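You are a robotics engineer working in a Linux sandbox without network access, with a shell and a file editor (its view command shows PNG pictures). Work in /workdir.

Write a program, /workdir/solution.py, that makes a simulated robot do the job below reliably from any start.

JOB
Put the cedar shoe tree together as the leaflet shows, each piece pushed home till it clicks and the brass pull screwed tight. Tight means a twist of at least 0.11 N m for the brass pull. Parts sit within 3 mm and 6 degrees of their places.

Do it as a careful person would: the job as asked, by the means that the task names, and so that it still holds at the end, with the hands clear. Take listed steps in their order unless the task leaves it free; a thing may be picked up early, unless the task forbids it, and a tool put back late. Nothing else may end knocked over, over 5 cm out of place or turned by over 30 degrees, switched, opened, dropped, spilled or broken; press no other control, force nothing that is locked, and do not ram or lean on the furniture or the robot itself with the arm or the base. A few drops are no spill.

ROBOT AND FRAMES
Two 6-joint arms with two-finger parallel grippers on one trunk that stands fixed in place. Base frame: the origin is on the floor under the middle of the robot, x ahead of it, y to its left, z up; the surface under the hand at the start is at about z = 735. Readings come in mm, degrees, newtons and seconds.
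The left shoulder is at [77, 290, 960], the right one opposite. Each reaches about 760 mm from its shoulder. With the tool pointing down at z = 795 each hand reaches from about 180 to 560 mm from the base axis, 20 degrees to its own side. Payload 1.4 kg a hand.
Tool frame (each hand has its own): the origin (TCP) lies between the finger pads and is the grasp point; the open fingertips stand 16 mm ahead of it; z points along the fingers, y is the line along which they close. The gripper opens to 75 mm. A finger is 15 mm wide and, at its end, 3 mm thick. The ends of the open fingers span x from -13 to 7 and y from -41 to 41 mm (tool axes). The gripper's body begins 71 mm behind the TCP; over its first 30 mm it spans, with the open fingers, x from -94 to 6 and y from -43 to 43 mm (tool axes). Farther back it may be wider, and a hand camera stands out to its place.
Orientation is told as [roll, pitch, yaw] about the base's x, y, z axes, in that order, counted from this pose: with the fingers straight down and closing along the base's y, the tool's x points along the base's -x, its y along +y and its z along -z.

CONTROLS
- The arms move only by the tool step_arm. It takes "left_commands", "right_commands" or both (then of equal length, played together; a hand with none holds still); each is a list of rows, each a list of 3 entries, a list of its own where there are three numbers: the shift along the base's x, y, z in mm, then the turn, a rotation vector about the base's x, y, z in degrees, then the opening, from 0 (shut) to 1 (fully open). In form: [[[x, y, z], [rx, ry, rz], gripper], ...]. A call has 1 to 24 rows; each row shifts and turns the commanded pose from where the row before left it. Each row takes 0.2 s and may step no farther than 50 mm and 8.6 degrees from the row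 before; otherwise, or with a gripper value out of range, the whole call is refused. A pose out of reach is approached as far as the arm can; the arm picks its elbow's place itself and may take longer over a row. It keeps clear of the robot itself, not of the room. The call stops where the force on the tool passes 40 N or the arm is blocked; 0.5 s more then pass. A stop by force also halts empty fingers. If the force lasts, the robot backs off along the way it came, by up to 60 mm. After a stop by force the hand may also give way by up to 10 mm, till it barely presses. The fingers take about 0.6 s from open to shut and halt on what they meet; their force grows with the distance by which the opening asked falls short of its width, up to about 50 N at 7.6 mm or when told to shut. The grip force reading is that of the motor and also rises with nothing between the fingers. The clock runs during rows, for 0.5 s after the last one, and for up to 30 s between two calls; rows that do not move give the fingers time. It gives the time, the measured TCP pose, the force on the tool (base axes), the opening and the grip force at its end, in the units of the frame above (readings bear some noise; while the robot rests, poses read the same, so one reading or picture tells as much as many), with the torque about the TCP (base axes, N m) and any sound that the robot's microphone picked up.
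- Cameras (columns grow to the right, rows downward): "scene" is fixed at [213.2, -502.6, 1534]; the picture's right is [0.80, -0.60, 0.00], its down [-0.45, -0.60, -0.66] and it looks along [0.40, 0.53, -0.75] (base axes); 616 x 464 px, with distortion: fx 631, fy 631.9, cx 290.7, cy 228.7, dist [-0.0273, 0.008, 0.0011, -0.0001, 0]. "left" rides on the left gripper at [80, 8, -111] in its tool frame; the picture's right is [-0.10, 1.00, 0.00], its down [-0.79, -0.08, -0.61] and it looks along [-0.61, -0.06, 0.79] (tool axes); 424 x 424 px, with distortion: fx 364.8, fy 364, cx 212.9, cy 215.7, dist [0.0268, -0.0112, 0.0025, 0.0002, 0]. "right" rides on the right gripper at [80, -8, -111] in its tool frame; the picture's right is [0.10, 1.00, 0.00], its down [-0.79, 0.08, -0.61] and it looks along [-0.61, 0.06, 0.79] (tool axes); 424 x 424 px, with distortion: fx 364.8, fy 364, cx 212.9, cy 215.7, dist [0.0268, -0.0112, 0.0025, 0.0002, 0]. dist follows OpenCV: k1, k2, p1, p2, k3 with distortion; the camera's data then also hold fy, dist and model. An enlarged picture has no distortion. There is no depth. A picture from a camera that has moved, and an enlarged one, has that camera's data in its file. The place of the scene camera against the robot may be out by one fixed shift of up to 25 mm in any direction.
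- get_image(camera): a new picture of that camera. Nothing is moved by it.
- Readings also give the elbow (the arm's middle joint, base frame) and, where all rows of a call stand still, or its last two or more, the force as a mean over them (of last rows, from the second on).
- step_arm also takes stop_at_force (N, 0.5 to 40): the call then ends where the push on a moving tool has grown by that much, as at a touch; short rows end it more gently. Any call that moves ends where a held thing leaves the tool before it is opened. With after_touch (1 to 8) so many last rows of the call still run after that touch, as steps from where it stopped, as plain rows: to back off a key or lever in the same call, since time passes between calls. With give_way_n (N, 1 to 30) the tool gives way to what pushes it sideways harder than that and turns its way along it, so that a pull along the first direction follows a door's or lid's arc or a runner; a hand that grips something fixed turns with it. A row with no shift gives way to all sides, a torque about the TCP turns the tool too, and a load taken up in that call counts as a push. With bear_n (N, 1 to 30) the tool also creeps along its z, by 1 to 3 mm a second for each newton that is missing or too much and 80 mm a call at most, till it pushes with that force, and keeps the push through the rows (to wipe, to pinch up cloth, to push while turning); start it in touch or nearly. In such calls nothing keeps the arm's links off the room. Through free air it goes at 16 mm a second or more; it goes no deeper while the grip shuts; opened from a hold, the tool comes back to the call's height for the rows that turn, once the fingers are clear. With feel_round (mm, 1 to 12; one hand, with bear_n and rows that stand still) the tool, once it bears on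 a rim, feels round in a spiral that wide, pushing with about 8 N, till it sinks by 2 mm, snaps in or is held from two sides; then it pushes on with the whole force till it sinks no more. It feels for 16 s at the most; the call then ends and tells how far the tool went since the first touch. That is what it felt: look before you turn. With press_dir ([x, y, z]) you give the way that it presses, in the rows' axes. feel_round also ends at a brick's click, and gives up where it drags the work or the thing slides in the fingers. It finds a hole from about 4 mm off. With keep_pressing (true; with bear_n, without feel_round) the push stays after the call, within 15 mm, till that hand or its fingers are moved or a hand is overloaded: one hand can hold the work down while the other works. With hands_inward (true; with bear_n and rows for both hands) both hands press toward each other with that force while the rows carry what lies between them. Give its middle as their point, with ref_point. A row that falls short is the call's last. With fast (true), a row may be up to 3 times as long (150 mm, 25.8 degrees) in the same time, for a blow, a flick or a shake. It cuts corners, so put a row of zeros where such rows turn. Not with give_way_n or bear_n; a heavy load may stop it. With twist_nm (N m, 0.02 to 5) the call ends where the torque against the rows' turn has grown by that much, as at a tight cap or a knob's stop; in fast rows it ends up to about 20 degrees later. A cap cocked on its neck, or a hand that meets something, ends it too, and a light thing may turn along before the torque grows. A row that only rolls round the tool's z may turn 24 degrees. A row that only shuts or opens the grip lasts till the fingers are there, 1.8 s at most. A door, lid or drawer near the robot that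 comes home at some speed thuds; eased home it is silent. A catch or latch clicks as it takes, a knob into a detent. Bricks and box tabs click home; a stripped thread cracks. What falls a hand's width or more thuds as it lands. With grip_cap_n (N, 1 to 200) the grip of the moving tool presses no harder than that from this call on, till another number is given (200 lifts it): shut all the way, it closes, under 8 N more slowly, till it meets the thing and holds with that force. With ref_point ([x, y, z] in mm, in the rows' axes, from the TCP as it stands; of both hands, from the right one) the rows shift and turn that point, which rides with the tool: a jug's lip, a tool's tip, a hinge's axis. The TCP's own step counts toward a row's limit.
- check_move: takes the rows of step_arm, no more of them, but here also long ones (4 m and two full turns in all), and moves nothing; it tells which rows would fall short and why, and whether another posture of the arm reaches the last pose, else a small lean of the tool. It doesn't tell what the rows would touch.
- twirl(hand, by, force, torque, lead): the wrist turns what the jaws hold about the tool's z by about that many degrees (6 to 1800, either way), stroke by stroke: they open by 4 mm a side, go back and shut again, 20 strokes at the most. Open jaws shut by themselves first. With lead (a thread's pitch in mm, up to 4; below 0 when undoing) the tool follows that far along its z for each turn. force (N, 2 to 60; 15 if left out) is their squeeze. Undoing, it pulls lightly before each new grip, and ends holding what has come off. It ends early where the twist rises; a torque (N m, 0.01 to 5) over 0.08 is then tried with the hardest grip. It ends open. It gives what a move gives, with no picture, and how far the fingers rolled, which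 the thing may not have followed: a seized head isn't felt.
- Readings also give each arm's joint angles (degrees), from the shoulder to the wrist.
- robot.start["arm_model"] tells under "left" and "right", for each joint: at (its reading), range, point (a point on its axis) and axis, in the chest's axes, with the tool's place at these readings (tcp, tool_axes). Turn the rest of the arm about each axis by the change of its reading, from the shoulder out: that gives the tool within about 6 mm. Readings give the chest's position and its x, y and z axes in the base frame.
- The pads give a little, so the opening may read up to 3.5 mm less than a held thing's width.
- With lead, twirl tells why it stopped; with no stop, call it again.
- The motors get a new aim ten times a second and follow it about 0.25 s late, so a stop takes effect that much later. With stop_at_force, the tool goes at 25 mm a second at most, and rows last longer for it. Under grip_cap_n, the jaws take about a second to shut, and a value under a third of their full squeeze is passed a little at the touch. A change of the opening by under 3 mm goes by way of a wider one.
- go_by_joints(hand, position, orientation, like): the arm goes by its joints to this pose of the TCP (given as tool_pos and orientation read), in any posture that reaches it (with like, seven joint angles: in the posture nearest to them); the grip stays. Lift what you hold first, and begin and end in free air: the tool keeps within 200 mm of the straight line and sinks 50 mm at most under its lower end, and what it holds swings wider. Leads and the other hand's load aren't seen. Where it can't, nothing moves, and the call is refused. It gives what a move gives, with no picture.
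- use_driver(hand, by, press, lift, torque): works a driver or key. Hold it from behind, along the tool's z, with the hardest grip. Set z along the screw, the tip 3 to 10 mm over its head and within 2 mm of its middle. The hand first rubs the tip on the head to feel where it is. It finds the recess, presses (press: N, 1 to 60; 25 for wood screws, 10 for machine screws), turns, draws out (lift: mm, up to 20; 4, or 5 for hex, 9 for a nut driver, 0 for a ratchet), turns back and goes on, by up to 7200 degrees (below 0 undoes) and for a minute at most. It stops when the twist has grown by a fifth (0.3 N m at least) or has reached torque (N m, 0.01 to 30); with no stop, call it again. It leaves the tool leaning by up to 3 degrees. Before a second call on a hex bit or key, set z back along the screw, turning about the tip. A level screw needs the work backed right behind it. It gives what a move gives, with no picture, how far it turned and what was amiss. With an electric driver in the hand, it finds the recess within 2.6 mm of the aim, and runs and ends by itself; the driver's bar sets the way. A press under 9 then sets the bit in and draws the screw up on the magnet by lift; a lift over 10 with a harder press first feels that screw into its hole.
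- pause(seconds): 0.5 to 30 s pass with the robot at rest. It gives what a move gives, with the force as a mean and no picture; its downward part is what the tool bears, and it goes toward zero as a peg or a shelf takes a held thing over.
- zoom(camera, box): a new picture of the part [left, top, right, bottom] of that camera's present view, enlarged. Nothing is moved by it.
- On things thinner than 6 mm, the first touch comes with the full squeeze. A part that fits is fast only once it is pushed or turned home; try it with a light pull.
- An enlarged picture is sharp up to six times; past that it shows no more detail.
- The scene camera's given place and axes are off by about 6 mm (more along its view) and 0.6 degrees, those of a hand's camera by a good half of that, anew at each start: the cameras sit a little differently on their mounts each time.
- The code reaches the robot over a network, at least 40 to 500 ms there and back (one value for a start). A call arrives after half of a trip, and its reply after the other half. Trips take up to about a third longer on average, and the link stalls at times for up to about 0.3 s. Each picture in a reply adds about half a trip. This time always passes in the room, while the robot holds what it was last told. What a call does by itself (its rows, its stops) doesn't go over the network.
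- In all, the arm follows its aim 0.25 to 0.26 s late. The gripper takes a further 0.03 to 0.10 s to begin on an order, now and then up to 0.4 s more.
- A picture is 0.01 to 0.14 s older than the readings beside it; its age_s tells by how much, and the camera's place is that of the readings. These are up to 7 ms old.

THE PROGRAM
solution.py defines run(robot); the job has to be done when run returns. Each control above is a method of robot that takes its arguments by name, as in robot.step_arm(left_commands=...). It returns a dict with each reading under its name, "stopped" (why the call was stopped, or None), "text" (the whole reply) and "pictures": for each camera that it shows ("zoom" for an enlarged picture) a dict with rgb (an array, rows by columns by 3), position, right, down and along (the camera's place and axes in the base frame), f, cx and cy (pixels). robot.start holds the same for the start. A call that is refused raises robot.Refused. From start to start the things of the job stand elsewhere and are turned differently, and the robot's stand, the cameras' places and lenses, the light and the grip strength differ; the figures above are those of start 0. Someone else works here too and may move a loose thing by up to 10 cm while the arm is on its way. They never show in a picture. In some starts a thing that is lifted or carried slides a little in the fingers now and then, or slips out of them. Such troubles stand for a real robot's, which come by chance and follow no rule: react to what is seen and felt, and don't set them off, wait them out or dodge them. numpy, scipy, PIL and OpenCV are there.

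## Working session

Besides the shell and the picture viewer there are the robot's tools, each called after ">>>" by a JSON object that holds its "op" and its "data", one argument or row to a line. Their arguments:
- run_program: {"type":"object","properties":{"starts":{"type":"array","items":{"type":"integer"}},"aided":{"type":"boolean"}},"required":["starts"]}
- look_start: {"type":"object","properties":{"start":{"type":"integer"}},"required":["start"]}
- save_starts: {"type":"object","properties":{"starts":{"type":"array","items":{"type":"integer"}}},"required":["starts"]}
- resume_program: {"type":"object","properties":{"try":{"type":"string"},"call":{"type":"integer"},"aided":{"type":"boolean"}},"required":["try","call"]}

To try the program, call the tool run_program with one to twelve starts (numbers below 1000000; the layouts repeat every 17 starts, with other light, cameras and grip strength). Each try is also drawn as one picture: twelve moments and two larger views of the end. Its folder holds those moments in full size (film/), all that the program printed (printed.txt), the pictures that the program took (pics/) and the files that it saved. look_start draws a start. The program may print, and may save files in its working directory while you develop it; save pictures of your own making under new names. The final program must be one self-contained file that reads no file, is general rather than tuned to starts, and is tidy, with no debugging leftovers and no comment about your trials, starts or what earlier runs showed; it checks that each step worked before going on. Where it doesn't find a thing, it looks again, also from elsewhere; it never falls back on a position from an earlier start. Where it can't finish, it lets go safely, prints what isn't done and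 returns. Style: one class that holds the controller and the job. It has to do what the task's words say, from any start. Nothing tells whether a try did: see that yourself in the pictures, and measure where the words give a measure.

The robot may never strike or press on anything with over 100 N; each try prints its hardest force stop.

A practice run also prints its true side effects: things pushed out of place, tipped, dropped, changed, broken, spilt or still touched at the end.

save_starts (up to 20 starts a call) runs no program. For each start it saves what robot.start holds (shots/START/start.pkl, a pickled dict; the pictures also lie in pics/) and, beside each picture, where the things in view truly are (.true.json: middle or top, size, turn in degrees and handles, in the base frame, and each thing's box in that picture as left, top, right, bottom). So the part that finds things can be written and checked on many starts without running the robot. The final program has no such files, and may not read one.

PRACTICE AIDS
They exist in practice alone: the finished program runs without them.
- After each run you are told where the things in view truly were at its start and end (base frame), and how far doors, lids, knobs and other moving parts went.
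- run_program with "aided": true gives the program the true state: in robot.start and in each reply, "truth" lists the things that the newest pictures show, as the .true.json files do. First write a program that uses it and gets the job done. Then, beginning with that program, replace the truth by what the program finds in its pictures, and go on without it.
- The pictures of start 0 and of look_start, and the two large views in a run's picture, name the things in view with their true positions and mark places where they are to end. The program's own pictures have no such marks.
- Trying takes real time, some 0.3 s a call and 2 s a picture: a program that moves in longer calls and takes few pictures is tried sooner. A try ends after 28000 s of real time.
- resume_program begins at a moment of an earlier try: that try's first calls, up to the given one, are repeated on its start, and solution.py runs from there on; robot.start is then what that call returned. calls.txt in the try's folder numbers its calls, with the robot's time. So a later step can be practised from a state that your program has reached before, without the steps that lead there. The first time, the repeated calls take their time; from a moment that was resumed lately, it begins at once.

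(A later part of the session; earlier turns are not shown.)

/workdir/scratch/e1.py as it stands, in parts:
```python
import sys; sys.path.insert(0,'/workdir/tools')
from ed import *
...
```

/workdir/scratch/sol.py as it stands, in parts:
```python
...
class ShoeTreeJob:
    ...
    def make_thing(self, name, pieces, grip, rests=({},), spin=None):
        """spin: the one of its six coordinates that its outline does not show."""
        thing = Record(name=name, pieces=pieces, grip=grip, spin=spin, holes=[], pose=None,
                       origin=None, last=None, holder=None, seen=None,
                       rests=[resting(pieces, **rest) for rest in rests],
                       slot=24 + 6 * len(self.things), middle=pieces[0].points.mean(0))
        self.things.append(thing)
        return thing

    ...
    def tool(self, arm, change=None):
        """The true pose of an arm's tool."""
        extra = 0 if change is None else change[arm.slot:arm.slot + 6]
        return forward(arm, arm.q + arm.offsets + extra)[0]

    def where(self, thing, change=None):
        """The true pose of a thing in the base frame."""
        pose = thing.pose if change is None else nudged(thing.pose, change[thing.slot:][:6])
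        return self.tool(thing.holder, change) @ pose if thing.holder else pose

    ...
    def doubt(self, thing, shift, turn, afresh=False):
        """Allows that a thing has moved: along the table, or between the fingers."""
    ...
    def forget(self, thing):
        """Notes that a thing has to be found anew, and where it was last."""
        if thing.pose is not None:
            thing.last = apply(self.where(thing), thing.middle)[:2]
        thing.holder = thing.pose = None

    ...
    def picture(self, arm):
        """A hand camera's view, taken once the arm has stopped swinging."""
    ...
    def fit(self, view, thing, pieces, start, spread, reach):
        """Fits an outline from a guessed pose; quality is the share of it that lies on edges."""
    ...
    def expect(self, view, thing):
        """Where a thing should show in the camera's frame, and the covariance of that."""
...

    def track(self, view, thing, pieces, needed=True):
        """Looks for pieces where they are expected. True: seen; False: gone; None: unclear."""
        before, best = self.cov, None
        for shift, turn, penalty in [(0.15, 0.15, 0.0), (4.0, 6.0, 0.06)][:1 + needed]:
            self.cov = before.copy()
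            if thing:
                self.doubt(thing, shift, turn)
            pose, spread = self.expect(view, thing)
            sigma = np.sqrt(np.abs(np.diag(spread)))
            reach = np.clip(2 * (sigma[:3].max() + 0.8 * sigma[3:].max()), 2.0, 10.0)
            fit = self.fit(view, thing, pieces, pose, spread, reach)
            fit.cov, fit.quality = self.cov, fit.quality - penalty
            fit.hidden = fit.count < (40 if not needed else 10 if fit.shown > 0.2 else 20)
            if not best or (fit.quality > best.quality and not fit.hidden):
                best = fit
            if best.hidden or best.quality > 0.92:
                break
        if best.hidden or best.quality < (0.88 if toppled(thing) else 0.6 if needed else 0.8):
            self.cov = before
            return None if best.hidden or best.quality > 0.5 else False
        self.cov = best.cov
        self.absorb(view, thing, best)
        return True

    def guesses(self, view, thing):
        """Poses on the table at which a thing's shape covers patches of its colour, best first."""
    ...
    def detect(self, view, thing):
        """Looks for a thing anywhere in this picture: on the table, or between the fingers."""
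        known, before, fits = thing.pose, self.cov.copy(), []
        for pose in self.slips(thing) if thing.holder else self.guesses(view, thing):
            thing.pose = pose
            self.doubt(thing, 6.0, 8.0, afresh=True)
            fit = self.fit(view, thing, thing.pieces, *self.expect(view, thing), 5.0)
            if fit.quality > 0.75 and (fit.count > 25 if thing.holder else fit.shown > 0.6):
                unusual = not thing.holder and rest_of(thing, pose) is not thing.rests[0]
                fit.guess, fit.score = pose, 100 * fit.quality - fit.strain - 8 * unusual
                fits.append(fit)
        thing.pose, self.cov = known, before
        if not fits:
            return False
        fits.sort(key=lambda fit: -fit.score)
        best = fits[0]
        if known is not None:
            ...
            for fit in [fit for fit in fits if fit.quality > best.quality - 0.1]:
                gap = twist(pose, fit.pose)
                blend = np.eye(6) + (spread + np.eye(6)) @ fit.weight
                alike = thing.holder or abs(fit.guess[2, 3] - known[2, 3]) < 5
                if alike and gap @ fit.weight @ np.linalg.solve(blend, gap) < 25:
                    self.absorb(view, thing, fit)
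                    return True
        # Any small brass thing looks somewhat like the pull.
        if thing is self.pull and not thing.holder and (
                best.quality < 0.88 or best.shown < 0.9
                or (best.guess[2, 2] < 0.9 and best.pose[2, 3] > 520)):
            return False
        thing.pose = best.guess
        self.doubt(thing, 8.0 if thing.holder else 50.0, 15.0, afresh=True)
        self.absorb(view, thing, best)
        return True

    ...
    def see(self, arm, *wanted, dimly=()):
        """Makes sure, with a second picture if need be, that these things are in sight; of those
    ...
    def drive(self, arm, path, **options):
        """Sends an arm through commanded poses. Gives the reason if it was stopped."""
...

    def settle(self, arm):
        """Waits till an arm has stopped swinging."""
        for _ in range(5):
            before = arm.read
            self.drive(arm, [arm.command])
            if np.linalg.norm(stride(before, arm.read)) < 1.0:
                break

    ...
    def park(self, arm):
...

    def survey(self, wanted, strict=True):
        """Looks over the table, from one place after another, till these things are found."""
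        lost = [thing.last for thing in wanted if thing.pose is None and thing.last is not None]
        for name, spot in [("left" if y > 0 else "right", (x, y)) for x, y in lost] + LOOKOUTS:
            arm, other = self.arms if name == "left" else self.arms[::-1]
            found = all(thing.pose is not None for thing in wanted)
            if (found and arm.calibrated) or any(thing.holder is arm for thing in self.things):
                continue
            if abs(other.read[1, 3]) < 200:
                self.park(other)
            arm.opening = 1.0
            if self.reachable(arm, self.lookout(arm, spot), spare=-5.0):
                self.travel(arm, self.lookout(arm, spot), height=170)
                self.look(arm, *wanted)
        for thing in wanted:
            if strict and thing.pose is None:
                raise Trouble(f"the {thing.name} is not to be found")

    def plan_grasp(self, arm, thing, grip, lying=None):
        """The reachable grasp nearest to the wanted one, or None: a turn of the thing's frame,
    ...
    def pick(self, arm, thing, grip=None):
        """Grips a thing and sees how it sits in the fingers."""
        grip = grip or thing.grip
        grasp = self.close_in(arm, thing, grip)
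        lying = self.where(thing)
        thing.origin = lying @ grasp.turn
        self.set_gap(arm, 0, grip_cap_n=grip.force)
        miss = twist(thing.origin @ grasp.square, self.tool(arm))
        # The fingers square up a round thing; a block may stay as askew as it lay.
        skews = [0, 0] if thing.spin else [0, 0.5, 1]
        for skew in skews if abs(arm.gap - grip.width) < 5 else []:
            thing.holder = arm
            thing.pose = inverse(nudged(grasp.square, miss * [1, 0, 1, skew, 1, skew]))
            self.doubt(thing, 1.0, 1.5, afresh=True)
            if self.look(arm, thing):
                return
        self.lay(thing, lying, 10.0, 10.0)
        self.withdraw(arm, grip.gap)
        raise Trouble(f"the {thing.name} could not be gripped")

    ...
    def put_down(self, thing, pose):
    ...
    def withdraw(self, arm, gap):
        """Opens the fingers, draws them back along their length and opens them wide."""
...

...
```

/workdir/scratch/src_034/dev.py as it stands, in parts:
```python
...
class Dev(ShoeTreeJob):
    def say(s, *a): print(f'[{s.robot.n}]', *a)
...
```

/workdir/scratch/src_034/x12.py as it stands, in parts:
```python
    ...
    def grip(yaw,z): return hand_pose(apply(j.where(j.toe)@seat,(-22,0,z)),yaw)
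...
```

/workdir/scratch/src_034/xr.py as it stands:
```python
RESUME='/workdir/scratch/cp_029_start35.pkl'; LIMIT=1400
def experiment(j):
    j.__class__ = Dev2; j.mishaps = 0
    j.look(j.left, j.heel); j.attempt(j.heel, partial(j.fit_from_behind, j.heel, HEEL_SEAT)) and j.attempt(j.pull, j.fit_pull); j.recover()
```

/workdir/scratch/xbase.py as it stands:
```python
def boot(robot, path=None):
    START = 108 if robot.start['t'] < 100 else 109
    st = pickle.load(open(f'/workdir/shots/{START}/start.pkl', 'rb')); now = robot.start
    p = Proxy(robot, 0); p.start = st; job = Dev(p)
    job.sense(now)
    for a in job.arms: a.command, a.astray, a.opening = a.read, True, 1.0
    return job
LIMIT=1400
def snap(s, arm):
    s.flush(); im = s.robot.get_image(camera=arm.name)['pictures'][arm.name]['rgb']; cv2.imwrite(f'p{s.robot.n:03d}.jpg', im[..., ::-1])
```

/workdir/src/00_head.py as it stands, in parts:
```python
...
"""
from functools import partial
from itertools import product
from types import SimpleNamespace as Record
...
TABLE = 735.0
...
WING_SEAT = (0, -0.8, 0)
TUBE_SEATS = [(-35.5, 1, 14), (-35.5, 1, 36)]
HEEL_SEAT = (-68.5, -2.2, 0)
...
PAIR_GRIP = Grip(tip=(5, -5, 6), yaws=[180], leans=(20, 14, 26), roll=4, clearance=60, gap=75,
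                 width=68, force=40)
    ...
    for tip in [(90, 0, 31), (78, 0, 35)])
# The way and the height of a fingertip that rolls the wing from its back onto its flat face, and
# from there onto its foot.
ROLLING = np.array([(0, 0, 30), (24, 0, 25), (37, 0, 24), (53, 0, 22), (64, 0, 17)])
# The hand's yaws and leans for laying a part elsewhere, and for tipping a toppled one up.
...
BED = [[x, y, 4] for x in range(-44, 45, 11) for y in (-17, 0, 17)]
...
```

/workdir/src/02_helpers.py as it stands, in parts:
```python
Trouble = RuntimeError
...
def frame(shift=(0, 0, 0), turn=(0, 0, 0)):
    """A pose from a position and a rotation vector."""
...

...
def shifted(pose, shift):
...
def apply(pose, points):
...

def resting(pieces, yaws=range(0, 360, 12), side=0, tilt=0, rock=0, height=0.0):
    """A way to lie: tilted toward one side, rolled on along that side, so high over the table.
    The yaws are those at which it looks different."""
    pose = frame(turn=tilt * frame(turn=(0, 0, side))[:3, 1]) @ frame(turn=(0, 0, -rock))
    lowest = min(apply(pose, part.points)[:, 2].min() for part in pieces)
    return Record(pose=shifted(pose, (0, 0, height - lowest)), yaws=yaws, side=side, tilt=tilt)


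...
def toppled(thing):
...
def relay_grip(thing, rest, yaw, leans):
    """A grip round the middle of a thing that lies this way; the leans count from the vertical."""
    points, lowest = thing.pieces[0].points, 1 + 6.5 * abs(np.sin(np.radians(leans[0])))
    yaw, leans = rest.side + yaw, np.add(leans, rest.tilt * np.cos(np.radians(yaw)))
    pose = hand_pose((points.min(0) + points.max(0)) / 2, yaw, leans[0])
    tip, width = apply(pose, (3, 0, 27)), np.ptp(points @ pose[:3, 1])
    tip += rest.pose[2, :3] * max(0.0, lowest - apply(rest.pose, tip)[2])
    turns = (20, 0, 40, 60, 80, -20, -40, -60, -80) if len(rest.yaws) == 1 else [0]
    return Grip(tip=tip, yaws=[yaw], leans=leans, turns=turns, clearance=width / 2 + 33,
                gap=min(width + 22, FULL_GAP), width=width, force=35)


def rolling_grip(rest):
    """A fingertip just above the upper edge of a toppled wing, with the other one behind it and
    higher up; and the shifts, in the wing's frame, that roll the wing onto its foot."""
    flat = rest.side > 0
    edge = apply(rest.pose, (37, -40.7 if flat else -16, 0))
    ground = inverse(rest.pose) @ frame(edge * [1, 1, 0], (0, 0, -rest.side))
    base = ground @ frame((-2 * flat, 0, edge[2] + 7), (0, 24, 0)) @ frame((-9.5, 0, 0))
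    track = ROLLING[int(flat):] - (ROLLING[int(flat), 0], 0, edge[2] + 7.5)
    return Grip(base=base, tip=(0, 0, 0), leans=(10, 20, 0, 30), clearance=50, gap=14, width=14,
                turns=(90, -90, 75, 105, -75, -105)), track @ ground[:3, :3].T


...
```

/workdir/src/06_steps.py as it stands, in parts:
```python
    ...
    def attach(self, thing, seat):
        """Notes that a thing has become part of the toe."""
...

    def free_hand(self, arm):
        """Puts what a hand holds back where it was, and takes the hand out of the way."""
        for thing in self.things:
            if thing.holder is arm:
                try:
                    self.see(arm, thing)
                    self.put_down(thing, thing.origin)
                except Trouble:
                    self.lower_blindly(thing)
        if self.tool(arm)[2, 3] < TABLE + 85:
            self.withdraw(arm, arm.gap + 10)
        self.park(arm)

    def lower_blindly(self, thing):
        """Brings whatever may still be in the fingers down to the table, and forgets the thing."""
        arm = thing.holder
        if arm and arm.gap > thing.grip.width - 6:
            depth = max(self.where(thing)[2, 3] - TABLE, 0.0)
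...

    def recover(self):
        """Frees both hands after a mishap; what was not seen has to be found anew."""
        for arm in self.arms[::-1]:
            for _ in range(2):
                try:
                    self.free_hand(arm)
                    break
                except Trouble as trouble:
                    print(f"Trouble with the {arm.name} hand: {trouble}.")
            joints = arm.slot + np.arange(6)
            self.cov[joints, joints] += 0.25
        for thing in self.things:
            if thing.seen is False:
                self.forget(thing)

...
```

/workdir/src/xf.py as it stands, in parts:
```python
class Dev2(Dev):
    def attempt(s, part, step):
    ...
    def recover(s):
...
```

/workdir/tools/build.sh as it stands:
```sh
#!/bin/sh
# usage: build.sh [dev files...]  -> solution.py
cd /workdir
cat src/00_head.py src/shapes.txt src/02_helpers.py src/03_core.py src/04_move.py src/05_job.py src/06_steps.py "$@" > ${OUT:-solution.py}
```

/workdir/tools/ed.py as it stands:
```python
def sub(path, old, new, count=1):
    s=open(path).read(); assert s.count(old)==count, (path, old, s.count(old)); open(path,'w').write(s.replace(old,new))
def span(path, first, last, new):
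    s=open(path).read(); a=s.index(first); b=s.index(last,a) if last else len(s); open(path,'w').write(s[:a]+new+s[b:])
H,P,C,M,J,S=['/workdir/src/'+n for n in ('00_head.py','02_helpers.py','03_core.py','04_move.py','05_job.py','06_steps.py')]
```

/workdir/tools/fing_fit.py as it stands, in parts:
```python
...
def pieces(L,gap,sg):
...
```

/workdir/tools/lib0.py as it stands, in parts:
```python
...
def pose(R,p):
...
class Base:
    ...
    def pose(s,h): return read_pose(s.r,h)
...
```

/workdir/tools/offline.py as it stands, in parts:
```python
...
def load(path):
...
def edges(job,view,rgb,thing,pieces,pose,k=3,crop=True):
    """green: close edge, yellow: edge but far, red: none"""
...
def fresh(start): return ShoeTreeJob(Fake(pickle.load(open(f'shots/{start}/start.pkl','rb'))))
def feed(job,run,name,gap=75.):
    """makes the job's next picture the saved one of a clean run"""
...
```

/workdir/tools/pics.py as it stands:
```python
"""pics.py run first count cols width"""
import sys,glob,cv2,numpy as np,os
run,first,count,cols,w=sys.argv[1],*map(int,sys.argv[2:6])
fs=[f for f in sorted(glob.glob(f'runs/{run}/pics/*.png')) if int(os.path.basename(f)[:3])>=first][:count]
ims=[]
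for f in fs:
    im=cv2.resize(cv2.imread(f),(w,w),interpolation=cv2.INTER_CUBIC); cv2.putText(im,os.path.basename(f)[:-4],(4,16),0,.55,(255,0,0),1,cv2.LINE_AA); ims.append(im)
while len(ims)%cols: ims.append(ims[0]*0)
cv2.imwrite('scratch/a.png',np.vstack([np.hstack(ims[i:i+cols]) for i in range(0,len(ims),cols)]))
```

```bash
cd /workdir; python3 - <<'EOF'
import pickle,glob,re,os
# how the gap changes while something is held (dev logs)
for d in sorted(glob.glob('runs/0[23]*')):
    if not os.path.exists(d+'/log.pkl'): continue
    try: L=pickle.load(open(d+'/log.pkl','rb'))
    except Exception: continue
    out=[]
    for side in 'left','right':
        g0=None
        for i,(n,k,o) in enumerate(L,1):
            if n!='step_arm' or side+'_commands' not in k: continue
            op=k[side+'_commands'][-1][2]; g=o[side+'_finger_gap']
            if op>0: g0=None; continue
            if 'grip_cap_n' in k: g0=g; gp=g; continue
            if g0 is not None and g0>4 and abs(g-gp)>1.0: out.append((side[0],i,g0,g)); gp=g
    if out: print(d,out)
EOF
```

```text
runs/022_start2 [('l', 94, 24.0, 0.0)]
runs/024_start2 [('r', 345, 23.5, 0.0)]
runs/026_start18 [('l', 104, 7.7, 0.3)]
runs/026_start24 [('l', 233, 52.5, 51.2)]
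runs/026_start25 [('r', 17, 52.6, 2.0), ('r', 20, 52.6, 0.0)]
runs/027_start21 [('r', 21, 52.1, 45.8), ('r', 24, 52.1, 33.0)]
runs/027_start25 [('r', 357, 23.8, 0.0)]
runs/029_start35 [('l', 230, 51.0, 9.5), ('l', 231, 51.0, 0.0)]
runs/029_start38 [('l', 106, 7.8, 0.0)]
runs/029_start42 [('l', 183, 51.9, 50.8)]
runs/030_start52 [('l', 251, 23.5, 0.0), ('r', 16, 52.0, 13.5)]
runs/030_start59 [('l', 109, 7.8, 0.0)]
```

```bash
cd /workdir; cat > scratch/e2.py <<'EOF'
import sys; sys.path.insert(0,'/workdir/tools')
from ed import *
sub(H, '''# The way and the height of a fingertip that rolls the wing from its back onto its flat face, and
# from there onto its foot.
''', '''# The way and the height of a fingertip that rolls the wing onto its foot: from its back or, from
# the second point on, from its flat face.
''')
sub(P, "frame((-2 * flat, 0, edge[2] + 7)", "frame((-2, 0, edge[2] + 7)")
sub(P, '''def resting(pieces''', '''def lowest(pieces, pose):
    return min(apply(pose, part.points)[:, 2].min() for part in pieces)


def resting(pieces''')
sub(P, '''    lowest = min(apply(pose, part.points)[:, 2].min() for part in pieces)
    return Record(pose=shifted(pose, (0, 0, height - lowest)), yaws=yaws, side=side, tilt=tilt)
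''', '''    pose[2, 3] = height - lowest(pieces, pose)
    return Record(pose=pose, yaws=yaws, side=side, tilt=tilt)
''')
sub(P, "points, lowest = thing.pieces[0].points, 1 + 6.5", "points, floor = thing.pieces[0].points, 1 + 6.5")
sub(P, "max(0.0, lowest - apply(rest.pose, tip)[2])", "max(0.0, floor - apply(rest.pose, tip)[2])")
sub(C, "origin=None, last=None, holder=None, seen=None,", "origin=None, last=None, holder=None, width=None, seen=None,")
sub(M, '''            for thing in self.things:
                if thing.holder and thing.holder.gap < 0.4 * thing.grip.width:
                    self.forget(thing)
                    raise Trouble(f"the {thing.name} has slipped out of the fingers")
''', '''            self.check_grips()
''')
sub(M, '''    def settle(self, arm):''', '''    def check_grips(self):
        """Fingers that have closed further show that a thing has slid in them, or out of them."""
        for thing in self.things:
            if thing.holder and thing.holder.gap < 3:
                self.forget(thing)
                raise Trouble(f"the {thing.name} has slipped out of the fingers")
            if thing.holder and thing.holder.gap < thing.width - 3:
                thing.width = thing.holder.gap
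                raise Trouble(f"the {thing.name} has slid in the fingers")

    def settle(self, arm):''')
sub(J, '''            thing.holder = arm
''', '''            thing.holder, thing.width = arm, arm.gap
''')
span(S, "    def free_hand", "    def recover", '''    def free_hand(self, arm):
        """Puts what a hand holds back where it was, unless it stands on the table already, and
        takes the hand out of the way."""
        for thing in [thing for thing in self.things if thing.holder is arm]:
            with suppress(Trouble):
                self.see(arm, thing)
                if lowest(thing.pieces, self.where(thing)) > TABLE + 4:
                    self.put_down(thing, thing.origin)
            if thing.holder:
                depth = max(lowest(thing.pieces, self.where(thing)) - TABLE, 0.0)
                self.forget(thing)
                self.drive(arm, [shifted(arm.command, (0, 0, -depth))], stop_at_force=12)
        if self.tool(arm)[2, 3] < TABLE + 85 or not arm.opening:
            self.withdraw(arm, arm.gap + 14)
        self.park(arm)

''')
sub(H, "from functools import partial\n", "from contextlib import suppress\nfrom functools import partial\n")
EOF
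python3 scratch/e2.py; cat tools/offline.py; ls runs/034_start111 runs/034_start111/pics | tail -60 | tr '\n' ' '; cat runs/034_start111/printed.txt; cat scratch/t59.py
```

```text
import sys,pickle,json,time,importlib.util,subprocess,os
import numpy as np,cv2
sys.path.insert(0,'tools'); from mont import montage
np.set_printoptions(suppress=True,linewidth=200,precision=1)
subprocess.run('tools/build.sh',env=dict(os.environ,OUT='scratch/sol.py'),check=True)
sys.path.insert(0,'scratch'); import sol; from sol import *
class Fake:
    def __init__(s,st): s.start=st; s.reply=st
    def get_image(s,camera): return s.reply
def draw(job,view,rgb,things,k=1):
    im=cv2.resize(np.ascontiguousarray(rgb[...,::-1]),None,fx=k,fy=k)
    for t in things:
        if t is not None and t.pose is None: continue
        pieces=t.pieces if t else view.grippers[view.arm.name][:2]
        for part in pieces:
            P,n=outline(view,part,job.seen_from(view,t),4)
            for p in project(view,P):
                if abs(p).max()<2000: cv2.circle(im,tuple(np.round(((p+.5)*k-.5)*4).astype(int)),3,(0,255,0) if t else (255,255,0),-1,cv2.LINE_AA,2)
    return im
def replay(path):
    before,r=pickle.load(open(path,'rb')); job=ShoeTreeJob.__new__(ShoeTreeJob); job.__dict__.update(pickle.loads(before))
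    refresh(job); job.robot=Fake(r); name=list(r['pictures'])[0]; arm=getattr(job,name); view=job.picture(arm)
    return job,view,r['pictures'][name]['rgb']

def refresh(job):
    new=ShoeTreeJob(Fake(pickle.load(open('shots/2/start.pkl','rb'))))
    for t in job.things:
        n=[o for o in new.things if o.name==t.name][0]
        merged=len(t.pieces)>1 and t.name=='toe block'
        for k,v in n.__dict__.items():
            if k not in('pose','holder') : setattr(t,k,v)
        if merged: t.pieces=t.pieces+new.wing.pieces

def load(path):
    before,r=pickle.load(open(path,'rb')); job=ShoeTreeJob.__new__(ShoeTreeJob); job.__dict__.update(pickle.loads(before))
    new=ShoeTreeJob(Fake(pickle.load(open('shots/2/start.pkl','rb'))))
    for k,v in new.__dict__.items(): job.__dict__.setdefault(k,v)
    for a,b in list(zip(job.arms,new.arms))+[(t,[o for o in new.things if o.name==t.name][0]) for t in job.things]:
        for k,v in b.__dict__.items(): a.__dict__.setdefault(k,v)
        if hasattr(b,'rests'): a.rests=b.rests
    job.robot=Fake(r); name=list(r['pictures'])[0]; arm=getattr(job,name)
    return job,arm,r['pictures'][name]['rgb']
def edges(job,view,rgb,thing,pieces,pose,k=3,crop=True):
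    """green: close edge, yellow: edge but far, red: none"""
    im=cv2.resize(np.ascontiguousarray(rgb[...,::-1]),None,fx=k,fy=k,interpolation=cv2.INTER_CUBIC); allp=[]
    others=[solid(p,q,MARGINS[p.material]) for p,q in job.solids(view,thing)]
    for part in pieces:
        scale=max(apply(pose,part.points)[:,2].mean(),60)/view.focal[0]
        P,N=outline(view,part,pose,max(2,1.2/scale)); px=project(view,P)
        keep=((px>5)&(px<view.size-6)).all(1)
        keep[keep]=~covered(P[keep],part.material,others+[solid(o,pose,.3) for o in pieces if o is not part])
        if not keep.any(): continue
        P,N,px=P[keep],N[keep],px[keep]; off,found=find_edges(view,px,N,part.material,np.ceil(max(1.5,.8/scale))); allp.append(px)
        for p,o,f in zip(px,off,found):
            cv2.circle(im,tuple(np.round(((p+.5)*k-.5)*4).astype(int)),6,(0,0,255) if not f else (0,255,0) if abs(o*scale)<max(.45,.8*scale) else (0,255,255),-1,cv2.LINE_AA,2)
    if crop and allp:
        px=np.vstack(allp); c=(px.min(0)+px.max(0))/2; h=max((px.max(0)-px.min(0)).max()/2+15,40)
        M=np.float32([[1,0,-(c[0]-h)*k],[0,1,-(c[1]-h)*k]]); im=cv2.warpAffine(im,M,(int(2*h*k),)*2); im=cv2.resize(im,(600,600))
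    return im
def fresh(start): return ShoeTreeJob(Fake(pickle.load(open(f'shots/{start}/start.pkl','rb'))))
def feed(job,run,name,gap=75.):
    """makes the job's next picture the saved one of a clean run"""
    pic=json.load(open(f'runs/{run}/pics/{name}.json')); pic['rgb']=cv2.imread(f'runs/{run}/pics/{name}.png')[...,::-1].copy()
    arm=getattr(job,name[4:]); arm.gap=gap; pose=camera_pose(pic)@inverse(arm.camera)
    job.note_pose(arm,pose,job.posture(arm,pose)[0]); job.robot.reply={'pictures':{arm.name:pic}}
    return arm,pic['rgb']
437_left.json 437_left.png 440_right.json 440_right.png 443_right.json 443_right.png 446_right.json 446_right.png 448_left.json 448_left.png 451_right.json 451_right.png 453_right.json 453_right.png 455_right.json 455_right.png 457_left.json 457_left.png 459_right.json 459_right.png 462_left.json 462_left.png 466_right.json 466_right.png 468_left.json 468_left.png 470_left.json 470_left.png 472_left.json 472_left.png 475_right.json 475_right.png 478_right.json 478_right.png 480_right.json 480_right.png 482_left.json 482_left.png 485_right.json 485_right.png 488_right.json 488_right.png 490_right.json 490_right.png 492_left.json 492_left.png 494_right.json 494_right.png 497_left.json 497_left.png 500_right.json 500_right.png 502_left.json 502_left.png 504_left.json 504_left.png 506_left.json 506_left.png 509_right.json 509_right.png Trouble with the side wing: the side wing does not face its pins.
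Trouble with the side wing: the side wing is out of reach.
Trouble with the side wing: the side wing has slipped out of the fingers.
Trouble with the brass pull: the brass pull has slipped out of the fingers.
Trouble with the brass pull: the brass pull is out of reach.
Trouble with the brass pull: the brass pull is out of reach.
Trouble with the brass pull: the brass pull is out of reach.
Trouble with the brass pull: the brass pull has slipped out of the fingers.
Trouble with the brass pull: the brass pull is not to be found.
Trouble with the brass pull: the brass pull is not to be found.
Trouble with the brass pull: the brass pull is not to be found.
Not fitted: brass pull.
import pickle,sys,collections
R={k:pickle.load(open(f'/workdir/scratch/t58_{k}.pkl','rb')) for k in sys.argv[1:]}
for k,res in R.items():
    print(k,dict(collections.Counter(r[1] for r in res)))
    print('  wrong',[(r[0][5:-4],r[1][:5])+r[2:4] for r in res if 85<r[2]<900 or ('tube' in r[1] and r[3]<10) or r[4]<.9 and 'pull' in r[1]], sum(r[2]>900 for r in res))
a,b=[{r[:2] for r in R[k]} for k in (sys.argv[-1],sys.argv[1])]
print('lost',[(k[0][5:-4],k[1]) for k in sorted(b-a)]); print('gained',len(a-b))
```

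```bash
cd /workdir; python3 - <<'EOF'
import sys; sys.path.insert(0,'/workdir/tools')
from ed import *
sub(S, '''            with suppress(Trouble):
                self.see(arm, thing)
''', '''            with suppress(Trouble):
                self.settle(arm)
                self.see(arm, thing)
''')
EOF
python3 tools/pics.py 034_start111 370 20 5 320; cat runs/034_start111/calls.txt | sed -n 335,372p | cut -c1-150
```

```text
335 566.0 s step_arm
336 568.1 s step_arm
337 568.2 s get_image
338 571.1 s step_arm
339 571.2 s get_image
340 572.5 s step_arm
341 572.7 s get_image
342 574.4 s step_arm
343 575.6 s step_arm
344 577.6 s step_arm
345 579.4 s step_arm
346 579.6 s get_image
347 587.7 s step_arm
348 587.8 s get_image
349 590.1 s step_arm
350 590.2 s get_image
351 591.7 s step_arm
352 593.5 s step_arm
353 594.7 s step_arm
354 596.9 s step_arm
355 597.0 s get_image
356 599.4 s step_arm
357 600.6 s step_arm
358 602.7 s step_arm
359 603.5 s step_arm
360 605.3 s step_arm
361 609.3 s step_arm
362 612.6 s step_arm
363 612.7 s get_image
364 615.4 s step_arm
365 615.5 s get_image
366 619.1 s step_arm
367 619.2 s get_image
368 623.0 s step_arm
369 625.6 s step_arm
370 625.8 s get_image
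371 629.1 s step_arm
372 629.2 s get_image
```

View /workdir/scratch/a.png

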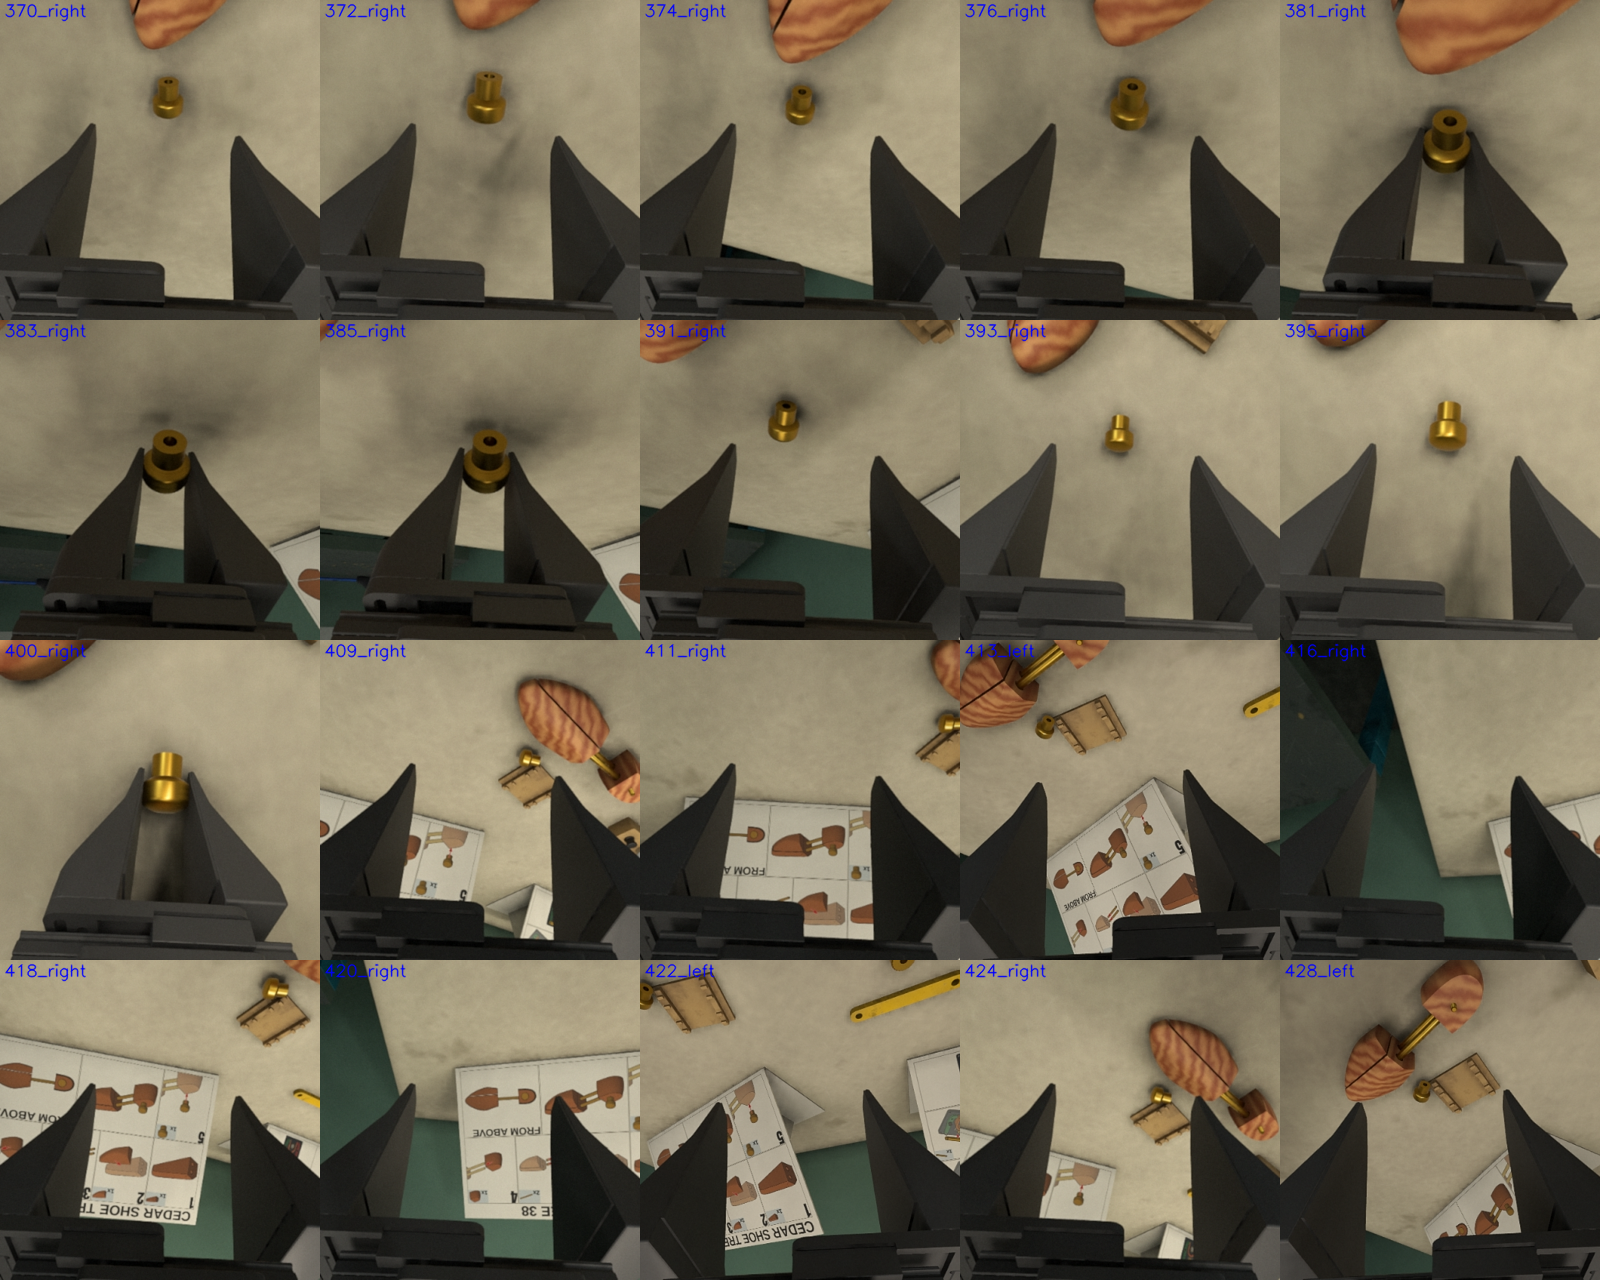

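```bash
cd /workdir; cat > scratch/t70.py <<'EOF'
import sys; sys.path.insert(0,'tools')
from offline import *
ims=[]
for name in ['409_right','411_right','413_left','418_right','424_right','428_left']:
    job=fresh(111); arm,rgb=feed(job,'034_start111',name)
    # table colour from first picture of the run
    job.pull.last=np.array([400.,0])
    view=job.picture(arm); t=job.pull
    res=[]
    for pose in job.guesses(view,t):
        t.pose=pose; job.doubt(t,6.,8.,afresh=True)
        f=job.fit(view,t,t.pieces,*job.expect(view,t),5.0)
        res.append((f.quality,f.shown,pose,f))
    res.sort(key=lambda r:-r[0])
    print(name,[(round(r[0],2),round(r[1],2),r[2][:3,3].round().tolist(),round(r[2][2,2],1)) for r in res[:4]])
    if res and hasattr(res[0][3],'pose'):
        t.pose=res[0][2]; ims.append(cv2.resize(edges(job,view,rgb,t,t.pieces,res[0][3].pose,k=6),(400,400)))
while len(ims)%3: ims.append(ims[0]*0)
cv2.imwrite('scratch/a.png',np.vstack([np.hstack(ims[i:i+3]) for i in range(0,len(ims),3)]))
EOF
python3 scratch/t70.py; sed -n 398,412p runs/034_start111/calls.txt
```

```text
409_right [(np.float64(0.73), np.float64(0.95), [391.0, 73.0, 742.0], np.float64(0.3)), (np.float64(0.57), np.float64(0.95), [407.0, 55.0, 742.0], np.float64(0.3)), (np.float64(0.54), np.float64(0.97), [394.0, 55.0, 735.0], np.float64(1.0)), (np.float64(0.53), np.float64(0.94), [404.0, 71.0, 742.0], np.float64(0.3))]
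411_right [(np.float64(0.86), np.float64(0.73), [408.0, 76.0, 742.0], np.float64(0.3)), (np.float64(0.61), np.float64(0.97), [420.0, 73.0, 742.0], np.float64(0.3)), (np.float64(0.45), np.float64(0.86), [428.0, 64.0, 742.0], np.float64(0.3)), (np.float64(0.44), np.float64(0.77), [409.0, 55.0, 735.0], np.float64(1.0))]
413_left [(np.float64(0.84), np.float64(1.0), [371.0, 16.0, 742.0], np.float64(0.3)), (np.float64(0.77), np.float64(1.0), [376.0, 6.0, 735.0], np.float64(1.0)), (np.float64(0.49), np.float64(1.0), [381.0, 18.0, 742.0], np.float64(0.3)), (np.float64(0.49), np.float64(1.0), [362.0, 7.0, 742.0], np.float64(0.3))]
418_right [(np.float64(0.6), np.float64(1.0), [568.0, 400.0, 742.0], np.float64(0.3)), (np.float64(0.53), np.float64(1.0), [397.0, 81.0, 742.0], np.float64(0.3)), (np.float64(0.53), np.float64(1.0), [573.0, 384.0, 764.0], np.float64(-1.0)), (np.float64(0.52), np.float64(1.0), [411.0, 78.0, 742.0], np.float64(0.3))]
424_right [(np.float64(0.73), np.float64(0.97), [391.0, 72.0, 742.0], np.float64(0.3)), (np.float64(0.65), np.float64(0.92), [381.0, 67.0, 742.0], np.float64(0.3)), (np.float64(0.6), np.float64(0.97), [391.0, 53.0, 735.0], np.float64(1.0)), (np.float64(0.56), np.float64(0.97), [407.0, 54.0, 742.0], np.float64(0.3))]
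428_left [(np.float64(0.79), np.float64(1.0), [369.0, 20.0, 742.0], np.float64(0.3)), (np.float64(0.73), np.float64(1.0), [374.0, 11.0, 735.0], np.float64(1.0)), (np.float64(0.52), np.float64(1.0), [379.0, 22.0, 742.0], np.float64(0.3)), (np.float64(0.5), np.float64(1.0), [392.0, -1.0, 742.0], np.float64(0.3))]
398 678.0 s get_image
399 681.8 s step_arm
400 681.9 s get_image
401 685.7 s step_arm
402 688.4 s step_arm
403 688.5 s get_image
404 691.8 s step_arm
405 691.9 s get_image
406 694.9 s step_arm
407 695.0 s get_image
408 698.0 s step_arm
409 698.1 s get_image
410 701.4 s step_arm
411 701.5 s get_image
412 705.4 s step_arm
```

View /workdir/scratch/a.png

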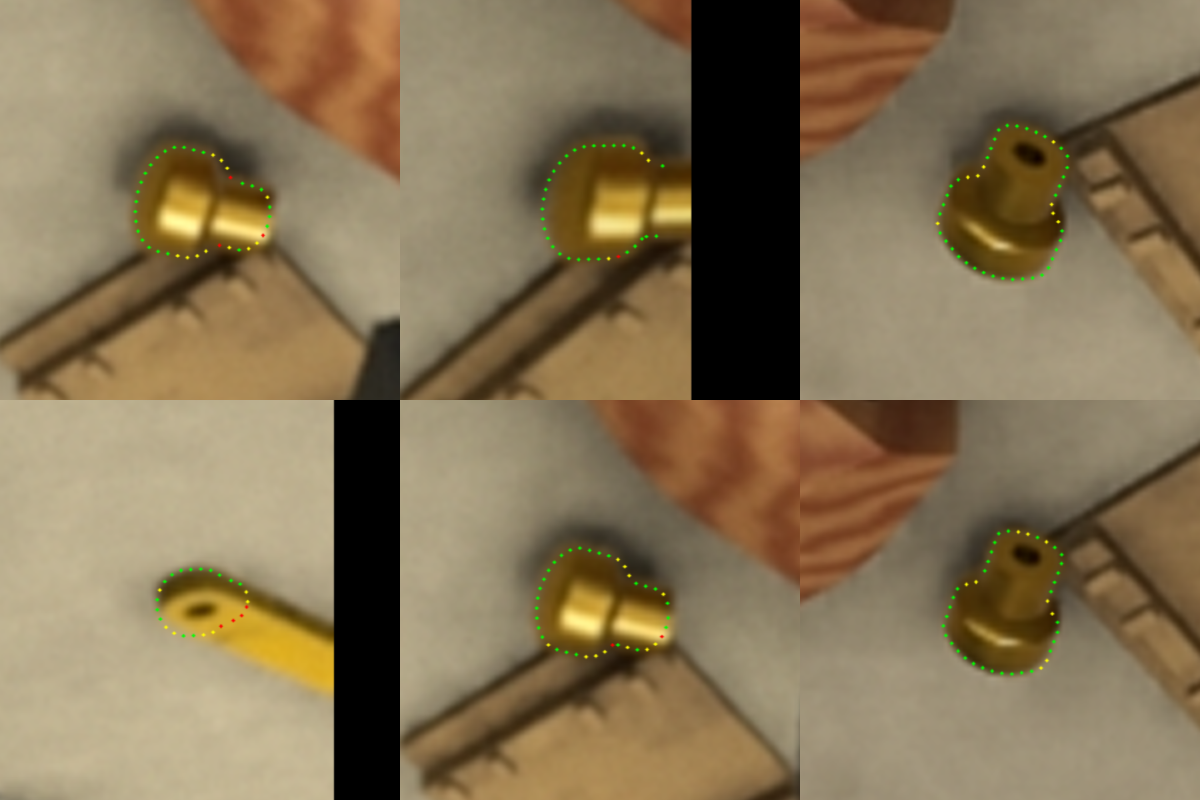

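```bash
cd /workdir; cat > scratch/e3.py <<'EOF'
import sys; sys.path.insert(0,'/workdir/tools')
from ed import *
sub(C, '''        thing = Record(name=name, pieces=pieces, grip=grip, spin=spin, holes=[], pose=None,
                       origin=None, last=None, holder=None, width=None, seen=None,
''', '''        thing = Record(name=name, pieces=pieces, grip=grip, spin=spin, holes=[], pose=None,
                       origin=None, last=None, holder=None, width=None, seen=None, leeway=0.0,
''')
sub(C, '''        if best.hidden or best.quality < (0.88 if toppled(thing) else 0.6 if needed else 0.8):
''', '''        bar = 0.88 - thing.leeway if toppled(thing) else 0.6 if needed else 0.8
        if best.hidden or best.quality < bar:
''')
sub(C, '''            if fit.quality > 0.75 and (fit.count > 25 if thing.holder else fit.shown > 0.6):
''', '''            enough = fit.count > 25 if thing.holder else fit.shown > 0.6
            if enough and fit.quality > 0.75 - thing.leeway / 3:
''')
sub(C, '''        if thing is self.pull and not thing.holder and (
                best.quality < 0.88 or best.shown < 0.9
''', '''        near = thing.last is not None and np.linalg.norm(best.guess[:2, 3] - thing.last) < 150
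        if thing is self.pull and not thing.holder and (
                best.quality < 0.88 - near * thing.leeway or best.shown < 0.9
''')
sub(J, '''            if strict and thing.pose is None:
''', '''            if strict and thing.pose is None:
                # It may lean on something, so that its outline fits less well.
                thing.leeway = min(thing.leeway + 0.1, 0.2)
''')
EOF
python3 scratch/e3.py; python3 - <<'EOF'
import json,glob
for f in glob.glob('/workdir/shots/111/pics/*scene*.true.json'):
    for t in json.load(open(f)) if isinstance(json.load(open(f)),list) else json.load(open(f))['things']:
        if 'tube' in t['name']: print(t)
EOF
grep -n "111" -r scratch/*.py | head
```

```text
{'name': 'brass tube', 'centre': [399.0, 62.0, 753.0], 'size': [9.0, 9.0, 107.0], 'yaw': 171.0, 'tilt': 90, 'foot_top_z': [748.0, 758.0], 'box': [183, 369, 264, 386]}
{'name': 'brass tube', 'centre': [438.0, 56.0, 753.0], 'size': [9.0, 9.0, 107.0], 'yaw': 171.0, 'tilt': 90, 'foot_top_z': [748.0, 758.0], 'box': [181, 346, 260, 363]}
{'name': 'tube rest', 'centre': [419.0, 59.0, 744.0], 'size': [85.0, 70.0, 18.0], 'yaw': -99.0, 'tilt': 0, 'foot_top_z': [735.0, 753.0], 'box': [191, 345, 258, 399]}
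scratch/sol.py:119:111,-11.3,11.7 113,10.2,12.9 105.7,16.4,14.3 106.2,-15,14.7 111.7,-10,16.1 114.3,5.1,18.3
scratch/sol.py:1067:        return over @ frame((-back, 0, 0), (0, -lean, 0)) @ DOWN @ frame((-80, 0, 111))
scratch/t26.py:15:    m=m.reshape(43,111,3)[::-1,::-1]; m=cv2.resize(m,None,fx=6,fy=6,interpolation=cv2.INTER_NEAREST)
scratch/t70.py:5:    job=fresh(111); arm,rgb=feed(job,'034_start111',name)
```

```bash
cd /workdir; sed -i 's/thing\.leeway/thing.lenience/g; s/seen=None, leeway=0.0/seen=None, lenience=0.0/' src/0[3-6]*.py
sed 's/START = 108 if.*/START = 111/' scratch/xbase.py > src/xr.py; cat >> src/xr.py <<'EOF'
LIMIT = 1600
def experiment(j):
    j.__class__ = Dev2; j.mishaps = 0
    for t, seat in [(j.wing, WING_SEAT), (j.tubes[0], TUBE_SEATS[0]), (j.tubes[1], TUBE_SEATS[1]), (j.heel, HEEL_SEAT)]: j.attach(t, seat)
    j.toe.holes = []; j.toe.grip = PAIR_GRIP
    j.beds = {k: apply(frame((x, y, 748.5), (0, 0, 81)), BED) for k, x, y in [('a', 399, 62), ('b', 438, 56)]}
    j.recover(); j.pull.last = np.array([390., 0.]); j.toe.last = np.array([330., -60])
    j.say('RESULT', j.attempt(j.pull, j.fit_pull))
EOF
tools/build.sh src/dev.py src/xf.py src/xr.py; awk 'length>100' src/0*.py
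```

```text
(no output)
```

>>> {"op": "resume_program", "data": {
  "try": "034_start111",
  "call": 401
}}

```text
start 111: the program ran to its end; ended at 1171 s after 226 calls; force stops 0; side effects: none; picture: runs/050_start111/film.png
truly, at the start (base frame, mm): cedar toe block middle [499.0, -99.0, 761.0], turned -168.0 degrees; cedar side wing middle [434.0, -178.0, 759.0], turned -53.0 degrees; brass tube middle [399.0, 62.0, 753.0], turned 171.0 degrees; brass tube middle [438.0, 56.0, 753.0], turned 171.0 degrees; cedar heel block middle [443.0, 183.0, 760.0], turned 26.0 degrees; brass pull middle [333.0, -120.0, 749.0], turned 51.0 degrees; tube rest middle [419.0, 59.0, 744.0], turned -99.0 degrees; pivot pin middle [380.0, 278.0, 759.0], turned 180.0 degrees; last pin middle [380.0, 330.0, 773.0], turned 180.0 degrees; pin block middle [380.0, 330.0, 749.0], turned -90.0 degrees; knurled nut middle [455.0, 325.0, 744.0], turned 180.0 degrees; tie bar middle [517.0, 325.0, 740.0], turned -88.0 degrees
truly, at the end (base frame, mm): cedar toe block middle [336.0, -13.0, 761.0], turned -167.0 degrees; cedar side wing middle [294.0, -7.0, 759.0], turned -170.0 degrees; brass tube middle [323.0, 81.0, 771.0], turned 2.0 degrees; brass tube middle [323.0, 81.0, 749.0], turned 2.0 degrees; cedar heel block middle [317.0, 146.0, 760.0], turned -3.0 degrees; brass pull middle [318.0, 139.0, 800.0], turned 54.0 degrees; tube rest middle [421.0, 58.0, 744.0], turned -98.0 degrees; pivot pin middle [380.0, 278.0, 759.0], turned 180.0 degrees; last pin middle [380.0, 330.0, 773.0], turned 180.0 degrees; pin block middle [380.0, 330.0, 749.0], turned -90.0 degrees; knurled nut middle [455.0, 325.0, 744.0], turned 180.0 degrees; tie bar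 middle [517.0, 325.0, 740.0], turned -88.0 degrees; height ring middle [455.0, 385.0, 741.0], turned 180.0 degrees
Trouble with the brass pull: the brass pull is not to be found.
Trouble with the brass pull: the brass pull does not lie as it did.
[226] CHECKPOINT end t 1171.0
```

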